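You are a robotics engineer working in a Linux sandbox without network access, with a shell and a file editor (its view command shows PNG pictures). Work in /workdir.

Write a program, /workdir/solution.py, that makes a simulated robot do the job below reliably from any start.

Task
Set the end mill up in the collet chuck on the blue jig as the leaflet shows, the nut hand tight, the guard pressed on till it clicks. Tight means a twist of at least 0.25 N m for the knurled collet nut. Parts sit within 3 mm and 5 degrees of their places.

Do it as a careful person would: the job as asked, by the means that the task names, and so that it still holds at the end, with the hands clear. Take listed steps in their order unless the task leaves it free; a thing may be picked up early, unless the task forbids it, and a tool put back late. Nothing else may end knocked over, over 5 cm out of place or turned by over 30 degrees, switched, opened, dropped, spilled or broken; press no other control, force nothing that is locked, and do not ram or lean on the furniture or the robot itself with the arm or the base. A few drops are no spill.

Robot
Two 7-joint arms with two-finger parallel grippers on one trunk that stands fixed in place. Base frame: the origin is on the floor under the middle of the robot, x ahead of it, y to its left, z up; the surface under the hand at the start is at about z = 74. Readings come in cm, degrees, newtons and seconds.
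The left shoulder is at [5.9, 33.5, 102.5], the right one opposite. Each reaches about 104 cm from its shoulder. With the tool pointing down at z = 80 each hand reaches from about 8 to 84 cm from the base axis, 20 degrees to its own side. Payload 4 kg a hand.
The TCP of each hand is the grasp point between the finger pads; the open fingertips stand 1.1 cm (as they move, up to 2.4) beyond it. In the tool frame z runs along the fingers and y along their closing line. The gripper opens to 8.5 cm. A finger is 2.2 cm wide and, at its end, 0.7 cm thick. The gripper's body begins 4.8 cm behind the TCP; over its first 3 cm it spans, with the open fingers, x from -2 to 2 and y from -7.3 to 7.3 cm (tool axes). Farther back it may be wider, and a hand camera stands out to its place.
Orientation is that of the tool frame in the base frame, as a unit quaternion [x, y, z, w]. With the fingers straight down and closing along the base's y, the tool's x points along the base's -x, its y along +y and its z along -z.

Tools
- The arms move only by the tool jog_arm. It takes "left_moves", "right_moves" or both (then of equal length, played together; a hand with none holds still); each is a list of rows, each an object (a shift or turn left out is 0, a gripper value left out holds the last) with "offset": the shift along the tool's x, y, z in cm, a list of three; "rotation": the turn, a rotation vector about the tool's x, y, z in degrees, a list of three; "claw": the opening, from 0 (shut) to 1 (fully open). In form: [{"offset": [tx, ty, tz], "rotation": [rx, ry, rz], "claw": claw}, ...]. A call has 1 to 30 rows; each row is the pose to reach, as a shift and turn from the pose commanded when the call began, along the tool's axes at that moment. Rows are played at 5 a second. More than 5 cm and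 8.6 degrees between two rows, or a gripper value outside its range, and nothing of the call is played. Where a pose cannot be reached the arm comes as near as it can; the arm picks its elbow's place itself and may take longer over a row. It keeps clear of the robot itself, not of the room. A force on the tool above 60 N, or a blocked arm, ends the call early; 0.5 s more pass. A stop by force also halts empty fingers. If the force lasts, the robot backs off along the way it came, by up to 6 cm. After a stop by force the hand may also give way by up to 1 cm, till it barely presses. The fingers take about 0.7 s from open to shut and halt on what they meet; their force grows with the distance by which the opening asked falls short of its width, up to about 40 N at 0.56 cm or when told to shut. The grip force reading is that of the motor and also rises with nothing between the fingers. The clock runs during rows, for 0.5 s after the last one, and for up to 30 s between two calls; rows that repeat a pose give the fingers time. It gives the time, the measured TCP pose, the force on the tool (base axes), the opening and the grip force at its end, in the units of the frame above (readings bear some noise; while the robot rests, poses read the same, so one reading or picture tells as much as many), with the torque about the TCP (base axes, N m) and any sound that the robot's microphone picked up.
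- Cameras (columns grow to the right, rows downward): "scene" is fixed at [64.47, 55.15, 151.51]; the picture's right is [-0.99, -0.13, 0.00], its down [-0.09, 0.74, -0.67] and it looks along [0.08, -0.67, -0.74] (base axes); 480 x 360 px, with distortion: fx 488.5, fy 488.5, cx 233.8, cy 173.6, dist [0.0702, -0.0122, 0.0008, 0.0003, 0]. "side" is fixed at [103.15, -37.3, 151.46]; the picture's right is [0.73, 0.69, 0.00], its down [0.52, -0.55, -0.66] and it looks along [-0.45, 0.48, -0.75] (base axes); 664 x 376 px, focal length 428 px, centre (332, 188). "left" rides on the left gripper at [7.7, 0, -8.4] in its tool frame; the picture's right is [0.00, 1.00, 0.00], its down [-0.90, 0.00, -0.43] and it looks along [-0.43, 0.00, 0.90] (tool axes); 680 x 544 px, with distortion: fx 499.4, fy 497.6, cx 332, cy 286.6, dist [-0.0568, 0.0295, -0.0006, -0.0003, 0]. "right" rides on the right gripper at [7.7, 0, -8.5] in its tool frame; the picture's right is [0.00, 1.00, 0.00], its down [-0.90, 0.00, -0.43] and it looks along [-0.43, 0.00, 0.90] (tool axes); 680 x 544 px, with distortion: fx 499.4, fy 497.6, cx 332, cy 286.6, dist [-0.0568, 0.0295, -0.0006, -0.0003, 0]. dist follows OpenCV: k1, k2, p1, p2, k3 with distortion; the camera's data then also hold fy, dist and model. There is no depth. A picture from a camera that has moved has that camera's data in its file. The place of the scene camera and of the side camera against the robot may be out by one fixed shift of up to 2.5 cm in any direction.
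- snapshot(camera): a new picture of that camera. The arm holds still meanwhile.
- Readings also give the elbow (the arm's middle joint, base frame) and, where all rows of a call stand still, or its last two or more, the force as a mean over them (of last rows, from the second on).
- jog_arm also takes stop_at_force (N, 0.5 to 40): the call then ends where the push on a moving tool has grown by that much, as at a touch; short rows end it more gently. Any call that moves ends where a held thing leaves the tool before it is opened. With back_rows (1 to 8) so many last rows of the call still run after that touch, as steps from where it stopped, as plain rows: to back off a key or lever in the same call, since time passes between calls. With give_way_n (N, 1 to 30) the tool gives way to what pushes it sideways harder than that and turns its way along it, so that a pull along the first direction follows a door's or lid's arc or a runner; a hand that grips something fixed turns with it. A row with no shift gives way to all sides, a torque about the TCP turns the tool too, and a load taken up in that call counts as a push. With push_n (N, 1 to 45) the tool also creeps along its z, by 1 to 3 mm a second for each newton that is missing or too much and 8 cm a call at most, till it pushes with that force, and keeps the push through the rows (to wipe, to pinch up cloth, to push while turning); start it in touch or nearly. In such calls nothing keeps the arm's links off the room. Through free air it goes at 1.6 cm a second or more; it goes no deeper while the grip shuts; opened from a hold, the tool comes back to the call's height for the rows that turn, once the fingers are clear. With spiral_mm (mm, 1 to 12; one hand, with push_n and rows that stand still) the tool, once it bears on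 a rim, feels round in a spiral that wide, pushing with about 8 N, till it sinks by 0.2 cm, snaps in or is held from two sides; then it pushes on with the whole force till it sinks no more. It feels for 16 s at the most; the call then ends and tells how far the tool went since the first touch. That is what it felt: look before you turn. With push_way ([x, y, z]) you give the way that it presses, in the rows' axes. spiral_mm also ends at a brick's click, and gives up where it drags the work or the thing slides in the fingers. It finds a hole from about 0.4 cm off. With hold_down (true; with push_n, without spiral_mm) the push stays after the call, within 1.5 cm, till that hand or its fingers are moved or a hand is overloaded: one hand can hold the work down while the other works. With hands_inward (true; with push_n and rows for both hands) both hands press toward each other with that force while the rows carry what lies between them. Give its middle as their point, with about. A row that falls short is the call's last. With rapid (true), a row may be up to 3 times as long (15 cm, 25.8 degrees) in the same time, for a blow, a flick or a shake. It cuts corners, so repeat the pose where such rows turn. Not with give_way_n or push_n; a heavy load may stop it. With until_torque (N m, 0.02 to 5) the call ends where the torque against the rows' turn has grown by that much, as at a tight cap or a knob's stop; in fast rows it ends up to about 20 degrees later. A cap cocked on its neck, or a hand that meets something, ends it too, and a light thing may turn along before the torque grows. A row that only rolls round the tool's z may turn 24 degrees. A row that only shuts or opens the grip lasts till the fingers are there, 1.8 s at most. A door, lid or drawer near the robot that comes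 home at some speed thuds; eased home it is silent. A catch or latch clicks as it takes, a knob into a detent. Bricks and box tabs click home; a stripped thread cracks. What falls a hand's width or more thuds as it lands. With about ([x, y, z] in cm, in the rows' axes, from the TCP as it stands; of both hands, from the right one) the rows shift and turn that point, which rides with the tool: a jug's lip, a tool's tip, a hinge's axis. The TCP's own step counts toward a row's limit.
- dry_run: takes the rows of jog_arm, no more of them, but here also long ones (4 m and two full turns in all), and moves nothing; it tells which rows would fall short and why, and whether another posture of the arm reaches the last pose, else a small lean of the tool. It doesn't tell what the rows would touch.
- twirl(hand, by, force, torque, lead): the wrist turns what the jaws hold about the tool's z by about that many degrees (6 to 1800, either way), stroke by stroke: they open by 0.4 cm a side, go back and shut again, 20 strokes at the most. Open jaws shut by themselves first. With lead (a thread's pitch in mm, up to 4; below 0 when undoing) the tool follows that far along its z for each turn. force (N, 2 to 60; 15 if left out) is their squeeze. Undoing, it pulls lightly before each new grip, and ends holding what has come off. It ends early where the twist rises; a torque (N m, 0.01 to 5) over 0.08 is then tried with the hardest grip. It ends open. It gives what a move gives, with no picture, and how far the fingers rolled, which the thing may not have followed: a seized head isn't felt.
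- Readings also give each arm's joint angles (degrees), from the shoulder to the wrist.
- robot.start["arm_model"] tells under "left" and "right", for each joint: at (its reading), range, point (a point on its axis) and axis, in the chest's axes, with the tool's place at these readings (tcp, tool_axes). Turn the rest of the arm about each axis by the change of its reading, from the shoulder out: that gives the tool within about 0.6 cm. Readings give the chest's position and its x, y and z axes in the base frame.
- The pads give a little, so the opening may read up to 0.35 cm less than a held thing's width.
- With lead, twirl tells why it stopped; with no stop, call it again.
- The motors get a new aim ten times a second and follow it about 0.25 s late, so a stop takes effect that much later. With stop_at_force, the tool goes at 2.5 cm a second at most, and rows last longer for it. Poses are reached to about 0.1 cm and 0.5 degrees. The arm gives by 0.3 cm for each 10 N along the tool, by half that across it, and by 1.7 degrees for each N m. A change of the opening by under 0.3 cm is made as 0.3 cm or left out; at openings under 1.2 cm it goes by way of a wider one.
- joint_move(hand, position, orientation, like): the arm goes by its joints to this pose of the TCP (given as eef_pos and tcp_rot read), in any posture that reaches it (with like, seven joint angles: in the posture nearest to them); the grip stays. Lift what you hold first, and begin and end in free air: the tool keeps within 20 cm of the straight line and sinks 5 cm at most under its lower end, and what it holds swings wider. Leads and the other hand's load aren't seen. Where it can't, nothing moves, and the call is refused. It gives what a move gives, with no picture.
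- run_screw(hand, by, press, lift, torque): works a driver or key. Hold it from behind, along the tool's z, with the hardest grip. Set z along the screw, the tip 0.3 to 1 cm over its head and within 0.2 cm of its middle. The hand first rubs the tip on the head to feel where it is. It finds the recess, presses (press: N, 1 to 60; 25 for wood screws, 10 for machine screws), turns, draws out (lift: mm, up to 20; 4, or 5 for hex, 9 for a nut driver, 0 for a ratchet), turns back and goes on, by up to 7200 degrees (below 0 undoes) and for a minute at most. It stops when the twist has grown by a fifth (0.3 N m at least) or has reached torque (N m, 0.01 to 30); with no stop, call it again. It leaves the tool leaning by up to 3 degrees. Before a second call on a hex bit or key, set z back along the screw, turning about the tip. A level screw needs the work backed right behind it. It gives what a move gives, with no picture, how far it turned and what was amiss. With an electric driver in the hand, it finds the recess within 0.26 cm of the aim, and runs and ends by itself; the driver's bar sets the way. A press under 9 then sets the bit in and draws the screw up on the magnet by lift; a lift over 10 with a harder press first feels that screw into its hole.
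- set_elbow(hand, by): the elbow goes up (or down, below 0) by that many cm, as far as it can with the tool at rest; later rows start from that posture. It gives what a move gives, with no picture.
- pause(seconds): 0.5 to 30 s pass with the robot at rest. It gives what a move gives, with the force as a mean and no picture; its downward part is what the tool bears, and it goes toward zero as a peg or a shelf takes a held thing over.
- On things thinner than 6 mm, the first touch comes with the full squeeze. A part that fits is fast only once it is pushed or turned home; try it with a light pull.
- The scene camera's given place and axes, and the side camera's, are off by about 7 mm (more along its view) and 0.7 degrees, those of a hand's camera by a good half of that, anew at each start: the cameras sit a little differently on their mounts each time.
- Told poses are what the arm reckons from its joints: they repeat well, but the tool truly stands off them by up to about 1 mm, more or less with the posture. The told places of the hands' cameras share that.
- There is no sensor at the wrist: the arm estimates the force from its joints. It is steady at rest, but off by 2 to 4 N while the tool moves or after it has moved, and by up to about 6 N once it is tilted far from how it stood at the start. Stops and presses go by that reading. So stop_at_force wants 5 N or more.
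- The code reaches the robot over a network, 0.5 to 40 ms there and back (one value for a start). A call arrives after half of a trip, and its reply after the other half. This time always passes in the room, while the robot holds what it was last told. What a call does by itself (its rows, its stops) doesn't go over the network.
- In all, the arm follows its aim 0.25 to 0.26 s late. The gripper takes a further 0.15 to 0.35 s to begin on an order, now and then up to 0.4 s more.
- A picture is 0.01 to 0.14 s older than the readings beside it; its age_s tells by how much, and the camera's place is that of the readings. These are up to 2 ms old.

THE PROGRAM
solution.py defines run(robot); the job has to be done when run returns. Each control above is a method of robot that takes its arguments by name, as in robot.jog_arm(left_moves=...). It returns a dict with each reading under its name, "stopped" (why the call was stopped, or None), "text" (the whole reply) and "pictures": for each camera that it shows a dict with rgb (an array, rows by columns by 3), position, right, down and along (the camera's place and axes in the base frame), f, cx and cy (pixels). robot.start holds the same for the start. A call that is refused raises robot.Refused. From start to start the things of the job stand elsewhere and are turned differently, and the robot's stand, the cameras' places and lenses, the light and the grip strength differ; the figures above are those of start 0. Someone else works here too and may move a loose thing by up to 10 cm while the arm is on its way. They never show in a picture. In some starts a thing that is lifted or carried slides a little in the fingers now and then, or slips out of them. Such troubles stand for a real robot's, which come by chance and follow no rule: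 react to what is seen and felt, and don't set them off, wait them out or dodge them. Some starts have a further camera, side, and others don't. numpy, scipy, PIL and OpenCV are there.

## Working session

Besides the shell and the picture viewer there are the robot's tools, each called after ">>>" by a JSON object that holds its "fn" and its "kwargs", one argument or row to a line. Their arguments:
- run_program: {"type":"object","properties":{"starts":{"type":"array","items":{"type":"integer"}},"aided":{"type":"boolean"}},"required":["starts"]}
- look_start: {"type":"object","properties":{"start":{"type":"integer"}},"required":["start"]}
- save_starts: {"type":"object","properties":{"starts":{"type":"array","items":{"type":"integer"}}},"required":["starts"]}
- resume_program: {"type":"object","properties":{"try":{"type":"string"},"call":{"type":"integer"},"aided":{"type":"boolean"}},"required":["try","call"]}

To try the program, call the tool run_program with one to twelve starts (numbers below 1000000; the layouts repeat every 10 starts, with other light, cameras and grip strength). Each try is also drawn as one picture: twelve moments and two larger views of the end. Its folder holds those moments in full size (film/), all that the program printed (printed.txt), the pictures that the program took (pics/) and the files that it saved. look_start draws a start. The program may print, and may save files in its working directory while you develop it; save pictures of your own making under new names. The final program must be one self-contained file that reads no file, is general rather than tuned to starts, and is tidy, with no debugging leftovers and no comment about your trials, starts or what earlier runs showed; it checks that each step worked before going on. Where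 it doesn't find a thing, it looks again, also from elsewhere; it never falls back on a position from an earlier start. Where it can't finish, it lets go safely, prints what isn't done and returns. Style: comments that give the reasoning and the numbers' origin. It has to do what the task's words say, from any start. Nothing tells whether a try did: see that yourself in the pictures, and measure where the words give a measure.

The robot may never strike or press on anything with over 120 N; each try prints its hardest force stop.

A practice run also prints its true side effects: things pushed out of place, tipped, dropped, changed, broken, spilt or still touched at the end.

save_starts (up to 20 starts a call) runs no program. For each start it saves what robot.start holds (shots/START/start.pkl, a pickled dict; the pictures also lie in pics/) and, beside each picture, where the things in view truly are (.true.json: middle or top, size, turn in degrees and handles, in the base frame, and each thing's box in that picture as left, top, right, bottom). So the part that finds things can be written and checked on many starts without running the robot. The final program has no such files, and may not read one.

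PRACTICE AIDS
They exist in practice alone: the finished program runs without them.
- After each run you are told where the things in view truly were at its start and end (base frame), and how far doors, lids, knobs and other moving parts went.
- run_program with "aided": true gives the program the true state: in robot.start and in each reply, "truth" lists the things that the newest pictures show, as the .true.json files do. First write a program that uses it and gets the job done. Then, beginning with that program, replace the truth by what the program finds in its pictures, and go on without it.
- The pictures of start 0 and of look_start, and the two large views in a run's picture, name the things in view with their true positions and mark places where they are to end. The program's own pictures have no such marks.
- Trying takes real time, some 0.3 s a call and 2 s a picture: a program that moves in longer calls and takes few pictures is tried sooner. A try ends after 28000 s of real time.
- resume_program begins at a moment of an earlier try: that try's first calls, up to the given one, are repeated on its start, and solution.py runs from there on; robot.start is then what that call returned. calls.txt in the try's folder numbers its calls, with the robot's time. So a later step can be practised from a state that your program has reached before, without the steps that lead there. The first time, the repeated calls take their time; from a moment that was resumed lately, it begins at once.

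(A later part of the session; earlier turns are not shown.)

View /tmp/a.png

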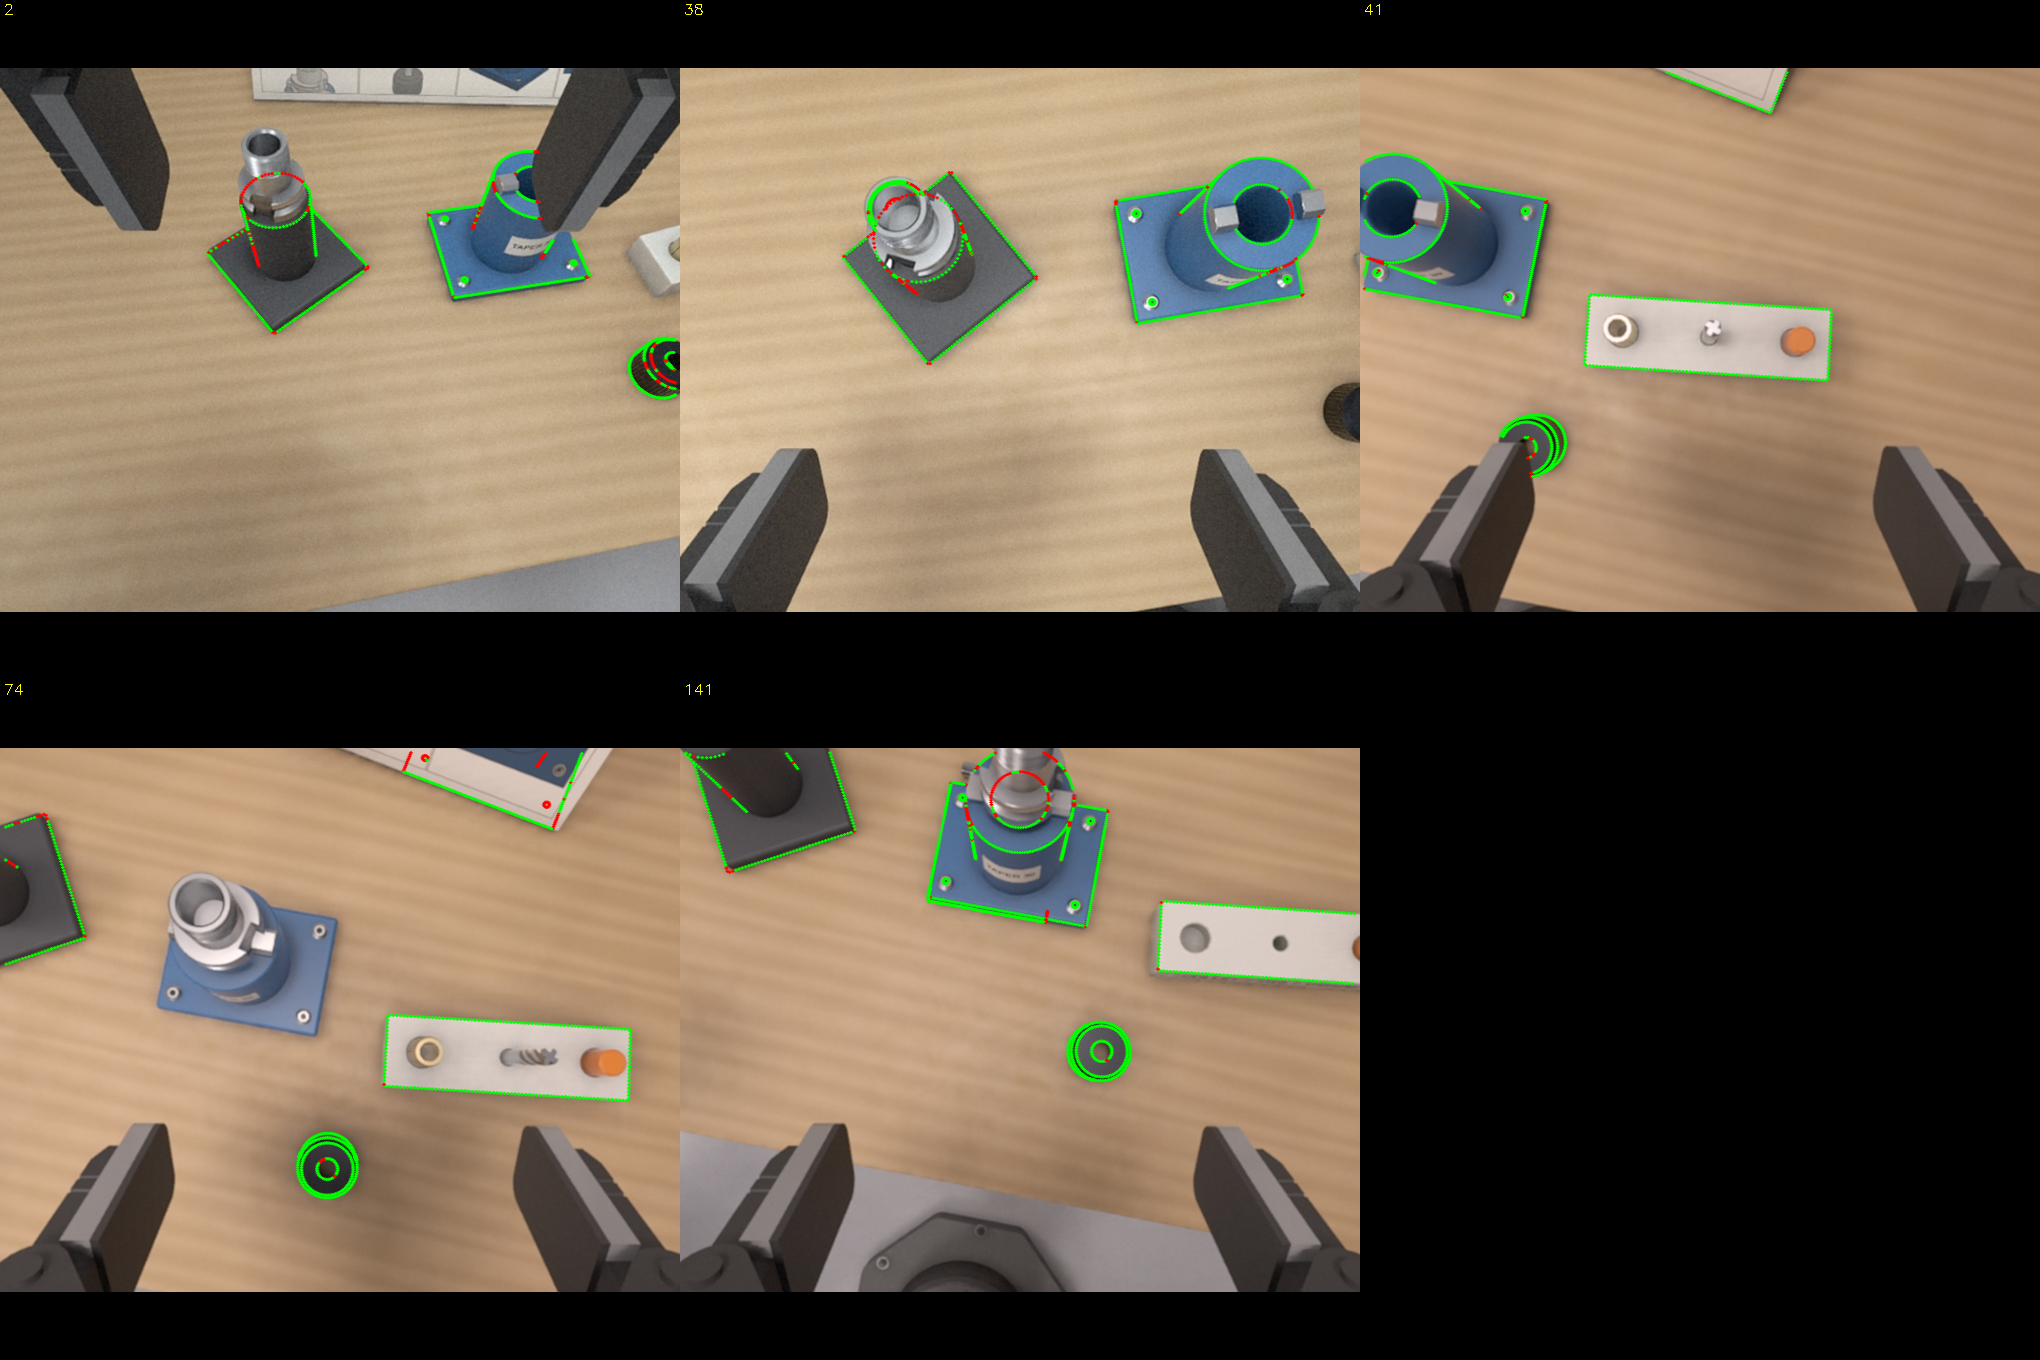

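```bash
cd /workdir && wc -l src/*.py && cat src/10_head.py src/20_shapes.py src/30_things.py
```

```text
  111 src/10_head.py
  141 src/20_shapes.py
   63 src/30_things.py
  264 src/40_vision.py
  196 src/50_arm.py
  343 src/60_job.py
 1118 total
"""Sets an end mill up in the collet chuck on the blue jig.

Lengths are in cm, angles in degrees, forces in N; poses are 4 x 4 matrices.
"""
import functools
import itertools
from collections import namedtuple

import cv2
import numpy as np
from scipy.ndimage import map_coordinates
from scipy.spatial.transform import Rotation

UP = np.array([0.0, 0.0, 1.0])
TABLE = 74.0                    # height of the table top, as the task gives it
TABLE_FRONT = 48.5              # x of its near edge


class Trouble(Exception):
    """A step did not work out; the message says how."""


# --------------------------------------------------------------------------- poses

def frame(place=(0, 0, 0), axes=np.eye(3)):
    pose = np.eye(4)
    pose[:3, :3], pose[:3, 3] = axes, place
    return pose


def rotation(vector):
    return Rotation.from_rotvec(vector, degrees=True).as_matrix()


def turn_of(axes):
    """The rotation vector of a rotation matrix."""
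    return Rotation.from_matrix(axes).as_rotvec(degrees=True)


def unit(vector):
    return vector / (np.linalg.norm(vector, axis=-1, keepdims=True) + 1e-12)


def apply(pose, points):
    return np.asarray(points, float) @ pose[:3, :3].T + pose[:3, 3]


def inverse(pose):
    return frame(-pose[:3, :3].T @ pose[:3, 3], pose[:3, :3].T)


def shifted(pose, by):
    return frame(pose[:3, 3] + by, pose[:3, :3])


def turned(pose, vector, pivot):
    """The pose, turned by a rotation vector about a point (both in the base frame)."""
    turn = rotation(vector)
    return frame(pivot + turn @ (pose[:3, 3] - pivot), turn @ pose[:3, :3])


def between(first, last, share):
    """The pose that far along the straight way from one pose to another."""
    turn = turn_of(last[:3, :3] @ first[:3, :3].T)
    return frame(first[:3, 3] + share * (last[:3, 3] - first[:3, 3]),
                 rotation(share * turn) @ first[:3, :3])


def apart(first, last):
    """Distance and angle between two poses."""
    step = inverse(first) @ last
    return np.linalg.norm(step[:3, 3]), np.linalg.norm(turn_of(step[:3, :3]))


def swing_to(start, goal):
    """The shortest rotation vector that takes one direction into another."""
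    normal = np.cross(start, goal)
    return unit(normal) * np.degrees(np.arctan2(np.linalg.norm(normal), np.dot(start, goal)))


def level(heading):
    return np.array([np.cos(np.radians(heading)), np.sin(np.radians(heading)), 0.0])


def heading_of(vector):
    return np.degrees(np.arctan2(vector[1], vector[0]))


def wrap(angle, period=360):
    return (angle + period / 2) % period - period / 2


def tool_axes(heading, tilt, under=False):
    """Fingers leaning by tilt from straight down toward heading, closing line level, camera on top or under."""
    z = np.sin(np.radians(tilt)) * level(heading) - np.cos(np.radians(tilt)) * UP
    y = level(heading + (90 if under else -90))
    return np.column_stack([np.cross(y, z), y, z])


def steps(reach, step):
    """Even steps from -reach to reach, through zero."""
    return step * np.arange(-round(reach / step), round(reach / step) + 1)


def grid(*spans):
    """All sums of steps along some directions; a span is (direction, reach, step)."""
    shifts = np.zeros((1, 3))
    for direction, reach, step in spans:
        shifts = (shifts[:, None] + np.outer(steps(reach, step), direction)).reshape(-1, 3)
    return shifts


# --------------------------------------------------------------------------- shapes

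class Box:
    def __init__(self, low, high):
        low, high = np.minimum(low, high), np.maximum(low, high)
        self.middle, self.half = (low + high) / 2, (high - low) / 2
        self.radius = np.linalg.norm(self.half)

    def distance(self, points):
        """Signed distance from the surface, negative inside."""
        beyond = np.abs(points - self.middle) - self.half
        return np.linalg.norm(np.maximum(beyond, 0), axis=-1) + np.minimum(beyond.max(-1), 0)

    def skin(self, spacing):
        """Points all over the surface."""
        lines = [np.linspace(-h, h, int(np.ceil(2 * h / spacing)) + 1) for h in self.half]
        points = np.stack(np.meshgrid(*lines), -1).reshape(-1, 3) + self.middle
        return points[self.distance(points) > -1e-6]


class Turned:
    """A body of revolution about z. The outside and the bore are lists of (z, radius), z rising."""

    def __init__(self, outside, bore=((0, -9),)):
        self.outside, self.bore = np.array(outside, float).T, np.array(bore, float).T
        self.low, self.high = self.outside[0, [0, -1]]
        self.middle = UP * (self.low + self.high) / 2
        self.radius = np.hypot((self.high - self.low) / 2, self.outside[1].max())

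    def distance(self, points):
        r, z = np.hypot(points[..., 0], points[..., 1]), points[..., 2]
        across = np.maximum(r - np.interp(z, *self.outside), np.interp(z, *self.bore) - r)
        along = np.maximum(self.low - z, z - self.high)
        return np.hypot(np.maximum(across, 0), np.maximum(along, 0)) + np.minimum(np.maximum(across, along), 0)

    def skin(self, spacing):
        heights = np.linspace(self.low, self.high, int(np.ceil((self.high - self.low) / spacing)) + 1)
        return np.vstack([circle(z, np.interp(z, *self.outside), spacing)[0] for z in heights])


class Slotted(Turned):
    """The holder: its flange has a slot on either side along x, 1.61 wide and down to 1.63 from the axis."""

    def distance(self, points):
        in_slot = np.minimum(0.805 - abs(points[..., 1]), abs(points[..., 0]) - 1.63)
        return np.maximum(super().distance(points), in_slot)


def circle(z, radius, spacing, middle=(0, 0)):
    """Points on a level circle, and the step from each to the next."""
    count = max(12, int(2 * np.pi * radius / spacing))
    around = np.exp(2j * np.pi * np.arange(count) / count)
    points, onward = complex(*middle) + radius * around, radius * around * 2j * np.pi / count
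    return np.c_[points.real, points.imag, np.full(count, z)], np.c_[onward.real, onward.imag, np.zeros(count)]


def line(start, end, spacing):
    start, end = np.array(start, float), np.array(end, float)
    count = max(2, int(np.linalg.norm(end - start) / spacing))
    onward = np.tile((end - start) / count, (count, 1))
    return start + onward * (np.arange(count)[:, None] + 0.5), onward


def rectangle(x, y, z):
    """The four sides of a level rectangle with these half sizes."""
    corners = [(x, y, z), (-x, y, z), (-x, -y, z), (x, -y, z)]
    return list(zip(corners, corners[1:] + corners[:1]))


class Shape:
    """What a thing fills (solids) and the edges that a picture shows of it.

    rings are (z, radius) or (z, radius, x, y); flanks are (z0, r0, z1, r1), stretches of a round
    side whose outline depends on where it is seen from; lines are pairs of end points.
    """

    def __init__(self, solids, rings=(), flanks=(), lines=(), spacing=0.15):
        self.solids, self.flanks, self.spacing = solids, flanks, spacing
        self.edges = [circle(ring[0], ring[1], spacing, ring[2:] or (0, 0)) for ring in rings]
        self.edges += [line(*ends, spacing) for ends in lines]

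    def middle(self):
        return (self.skin.min(0) + self.skin.max(0)) / 2

    def radius(self):
        return np.linalg.norm(self.skin - self.middle, axis=1).max()

    def skin(self):
        """Points all over the surface, closer together on the smaller solids."""
        return np.vstack([solid.skin(min(0.3 + solid.radius / 10, 1.5)) for solid in self.solids])

    def outline(self, eye):
        """Points on the edges as seen from eye (in the shape's frame), and the step along each."""
        edges, away = list(self.edges), np.hypot(eye[0], eye[1])
        for z0, r0, z1, r1 in self.flanks:
            # The line of sight grazes the cone where the cone's radius, carried on to the eye's
            # height, is the eye's distance from the axis times the cosine of the angle round it.
            cosine = (r0 + (r1 - r0) * (eye[2] - z0) / (z1 - z0)) / max(away, 1e-6)
            for side in (-1, 1) if abs(cosine) < 1 else ():
                outward = level(heading_of(eye) + side * np.degrees(np.arccos(cosine)))
                edges.append(line(r0 * outward + z0 * UP, r1 * outward + z1 * UP, self.spacing))
        points, onward = (np.vstack(column) for column in zip(*edges))
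        on_body = np.min([solid.distance(points) for solid in self.solids], 0) < 0.1     # slots cut rings short
        return points[on_body], onward[on_body]


Body = namedtuple("Body", "shape pose")


def hidden(points, eye, bodies):
    """Which of the points the bodies hide from eye."""
    ways = unit(eye - points)
    lengths = np.linalg.norm(eye - points, axis=1) - 2      # a camera's own housing hides nothing
    covered = np.zeros(len(points), bool)
    for shape, pose in bodies:
        starts, local_ways = apply(inverse(pose), points), ways @ pose[:3, :3]
        for solid in shape.solids:
            # Only the stretch of each ray within the solid's bounding ball is sampled.
            nearest = ((solid.middle - starts) * local_ways).sum(1)
            chord = solid.radius ** 2 - ((solid.middle - starts) ** 2).sum(1) + nearest ** 2
            half = np.sqrt(np.maximum(chord, 0))
            first, last = np.maximum(nearest - half, 0.05), np.minimum(nearest + half, lengths)
            rays = np.flatnonzero((last > first) & ~covered)
            along = first[rays, None] + np.outer((last - first)[rays], np.linspace(0, 1, 28) ** 1.5)
            samples = starts[rays, None] + along[..., None] * local_ways[rays, None]
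            covered[rays] = solid.distance(samples).min(1, initial=1) < -0.03
    return covered


def clearance(points, bodies, table=True):
    """The least distance of the points from the bodies and, unless told otherwise, from the table."""
    gaps = [points[..., 2].min() - TABLE if table else np.inf]
    for shape, pose in bodies:
        local = apply(inverse(pose), points)
        gaps += [solid.distance(local).min() for solid in shape.solids]
    return min(gaps)



# --------------------------------------------------------------------------- the things
# All sizes are measured from pictures. The jig and the racks have their origin in the middle of
# their foot, the parts in the middle of the end that is on top in the chuck.

SCREWS = list(itertools.product((-3.2, 3.2), (-4.8, 4.8)))
JIG = Shape([Box((-4.47, -5.97, 0), (4.47, 5.97, 1.08)), Turned([(1.1, 3.2), (8.76, 3.2)], [(0, 1.7)]),
             *(Box((-0.7, 1.8 * side, 8.8), (0.7, 3.1 * side, 9.8)) for side in (-1, 1)),       # the keys
             *(Box((x - 0.3, y - 0.3, 1), (x + 0.3, y + 0.3, 1.57)) for x, y in SCREWS)],
            rings=[(8.76, 3.2), (8.76, 1.7)] + [(1.575, 0.2, x, y) for x, y in SCREWS],
            flanks=[(1.5, 3.2, 8.6, 3.2)], lines=rectangle(4.476, 5.972, 1.08))
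STAND = Shape([Box((-5, -5, 0), (5, 5, 0.8)), Turned([(0.8, 2.5), (8.8, 2.5)], [(0, 1.6)])],
              rings=[(8.8, 2.5)], flanks=[(1, 2.5, 8.7, 2.5)], lines=rectangle(5, 5, 0.8), spacing=0.25)
BLOCK = Shape([Box((-8.5, -2.5, 0), (8.5, 2.5, 2.6))], lines=rectangle(8.5, 2.5, 2.6), spacing=0.25)

SLOTS = [ends for x, y in itertools.product((-1, 1), (-0.805, 0.805)) for ends in (
    [(1.62 * x, y, -3.2), (2.15 * x, y, -3.2)], [(1.62 * x, y, -3.2), (1.62 * x, 0, -3.2)],
    [(1.62 * x, y, -3.2), (1.62 * x, y, -5.18)],
    [(2.15 * x, y, -3.2), (2.15 * x, y, -3.8)], [(2.15 * x, y, -4.6), (2.15 * x, y, -5.18)])]
HOLDER = Shape([Turned([(-3.2, 1.45), (-0.1, 1.5), (0, 1.38)], [(-0.2, 1.02), (0, 1.16)]),      # nose
                Slotted([(-5.18, 2.29), (-3.2, 2.29)]),                                         # flange
                Turned([(-10.25, 0.88), (-5.18, 1.6)]), Turned([(-12.3, 0.44), (-10.25, 0.44)])],   # taper, stud
               rings=[(0, 1.38), (0, 1.16), (-0.2, 1.02), (-1.6, 1.5), (-3.2, 2.29), (-5.18, 2.29), (-10.25, 0.88)],
               flanks=[(-3.1, 1.45, -0.1, 1.5), (-10.2, 0.885, -5.2, 1.6), (-11.7, 0.44, -10.4, 0.44)],
               lines=SLOTS, spacing=0.1)
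COLLET = Shape([Turned([(-3.8, 0.9), (-3.65, 1), (-0.1, 1), (0, 0.9)], [(-0.13, 0.52), (0, 0.63)])],
               rings=[(0, 0.9), (0, 0.63), (-0.13, 0.52), (-3.8, 0.9), (-3.8, 0.52)],
               flanks=[(-3.6, 1, -0.1, 1)], spacing=0.08)
MILL = Shape([Turned([(-8.9, 0.5), (0, 0.5)])], rings=[(0, 0.5), (-8.9, 0.48)],
             flanks=[(-8.8, 0.5, -3.4, 0.5), (-3.4, 0.47, -0.1, 0.47)], spacing=0.08)
NUT = Shape([Turned([(-2.6, 2.07), (-0.4, 2.07), (0, 1.78)], [(-0.4, 1.5), (-0.39, 0.71)])],
            rings=[(0, 1.78), (0, 0.71), (-0.4, 2.07), (-2.6, 2.07), (-2.6, 1.5)],
            flanks=[(-2.5, 2.09, -0.5, 2.09)], spacing=0.12)
GUARD = Shape([Turned([(-3.6, 0.9), (-0.2, 0.9), (0, 0.76)], [(-0.41, 0.52), (-0.4, -9)])],
              rings=[(0, 0.76), (-0.2, 0.9), (-3.6, 0.9), (-3.6, 0.55)], flanks=[(-3.5, 0.9, -0.2, 0.9)], spacing=0.08)

# A hand's camera in the tool frame, as told: its right, its down and the way it looks.
CAMERA = frame((7.69, 0, -8.475), np.transpose([(0, 1, 0), (-0.9028, 0, -0.43), (-0.43, 0, 0.9028)]))


def finger_reach(gap):
    """How far the fingertips stand beyond the TCP: they ride on links 5.7 long."""
    return np.sqrt(5.73 ** 2 - (gap / 2 - 0.46) ** 2) - 3.21


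@functools.lru_cache(maxsize=None)
def hand_shape(gap):
    """A hand at an opening (rounded by the caller), with the edges of its pads that its camera sees."""
    tip, half, lines = finger_reach(gap), gap / 2, []
    solids = [Turned([(-36, 4.7), (-13.5, 4.7), (-13.4, 4.2), (-8.5, 4.2)]),           # wrist and body
              Box((-3.5, -4, -8.5), (3.5, 4, -6.5)),
              Box((6, -2.2, -8.6), (10, 2.2, -12.5)), Box((-7.3, -2.2, -7.8), (0, 2.2, -12))]   # cameras
    for side in (-1, 1):
        face, strip, back = side * half, side * (half + 0.13), side * (half + 0.64)
        solids += [Box((-1.1, face, tip), (1.1, back, tip - 3.8)),
                   Box((-0.7, back, tip - 0.8), (0.7, side * (half + 1.4), tip - 3.8)),
                   Box((-1.5, back, tip - 3.8), (1.5, side * (half + 3.1), tip - 5.8)),
                   Box((-2, side * 0.7, tip - 5.8), (2, side * max(half + 3.1, 6.5), -9))]
        lines += [((1.11, y, tip - 3.7), (1.11, y, tip - 0.6)) for y in (strip, back)]
        lines += [((1.11, strip, tip - 3.8), (1.11, back, tip - 3.8)), ((-0.5, face, tip), (0.5, face, tip)),
                  ((-1.11, face, tip - 2.6), (-1.11, face, tip - 0.6)), ((0.8, face, tip + 0.05), (0.8, back, tip + 0.05))]
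    return Shape(solids, lines=lines, spacing=0.1)
```

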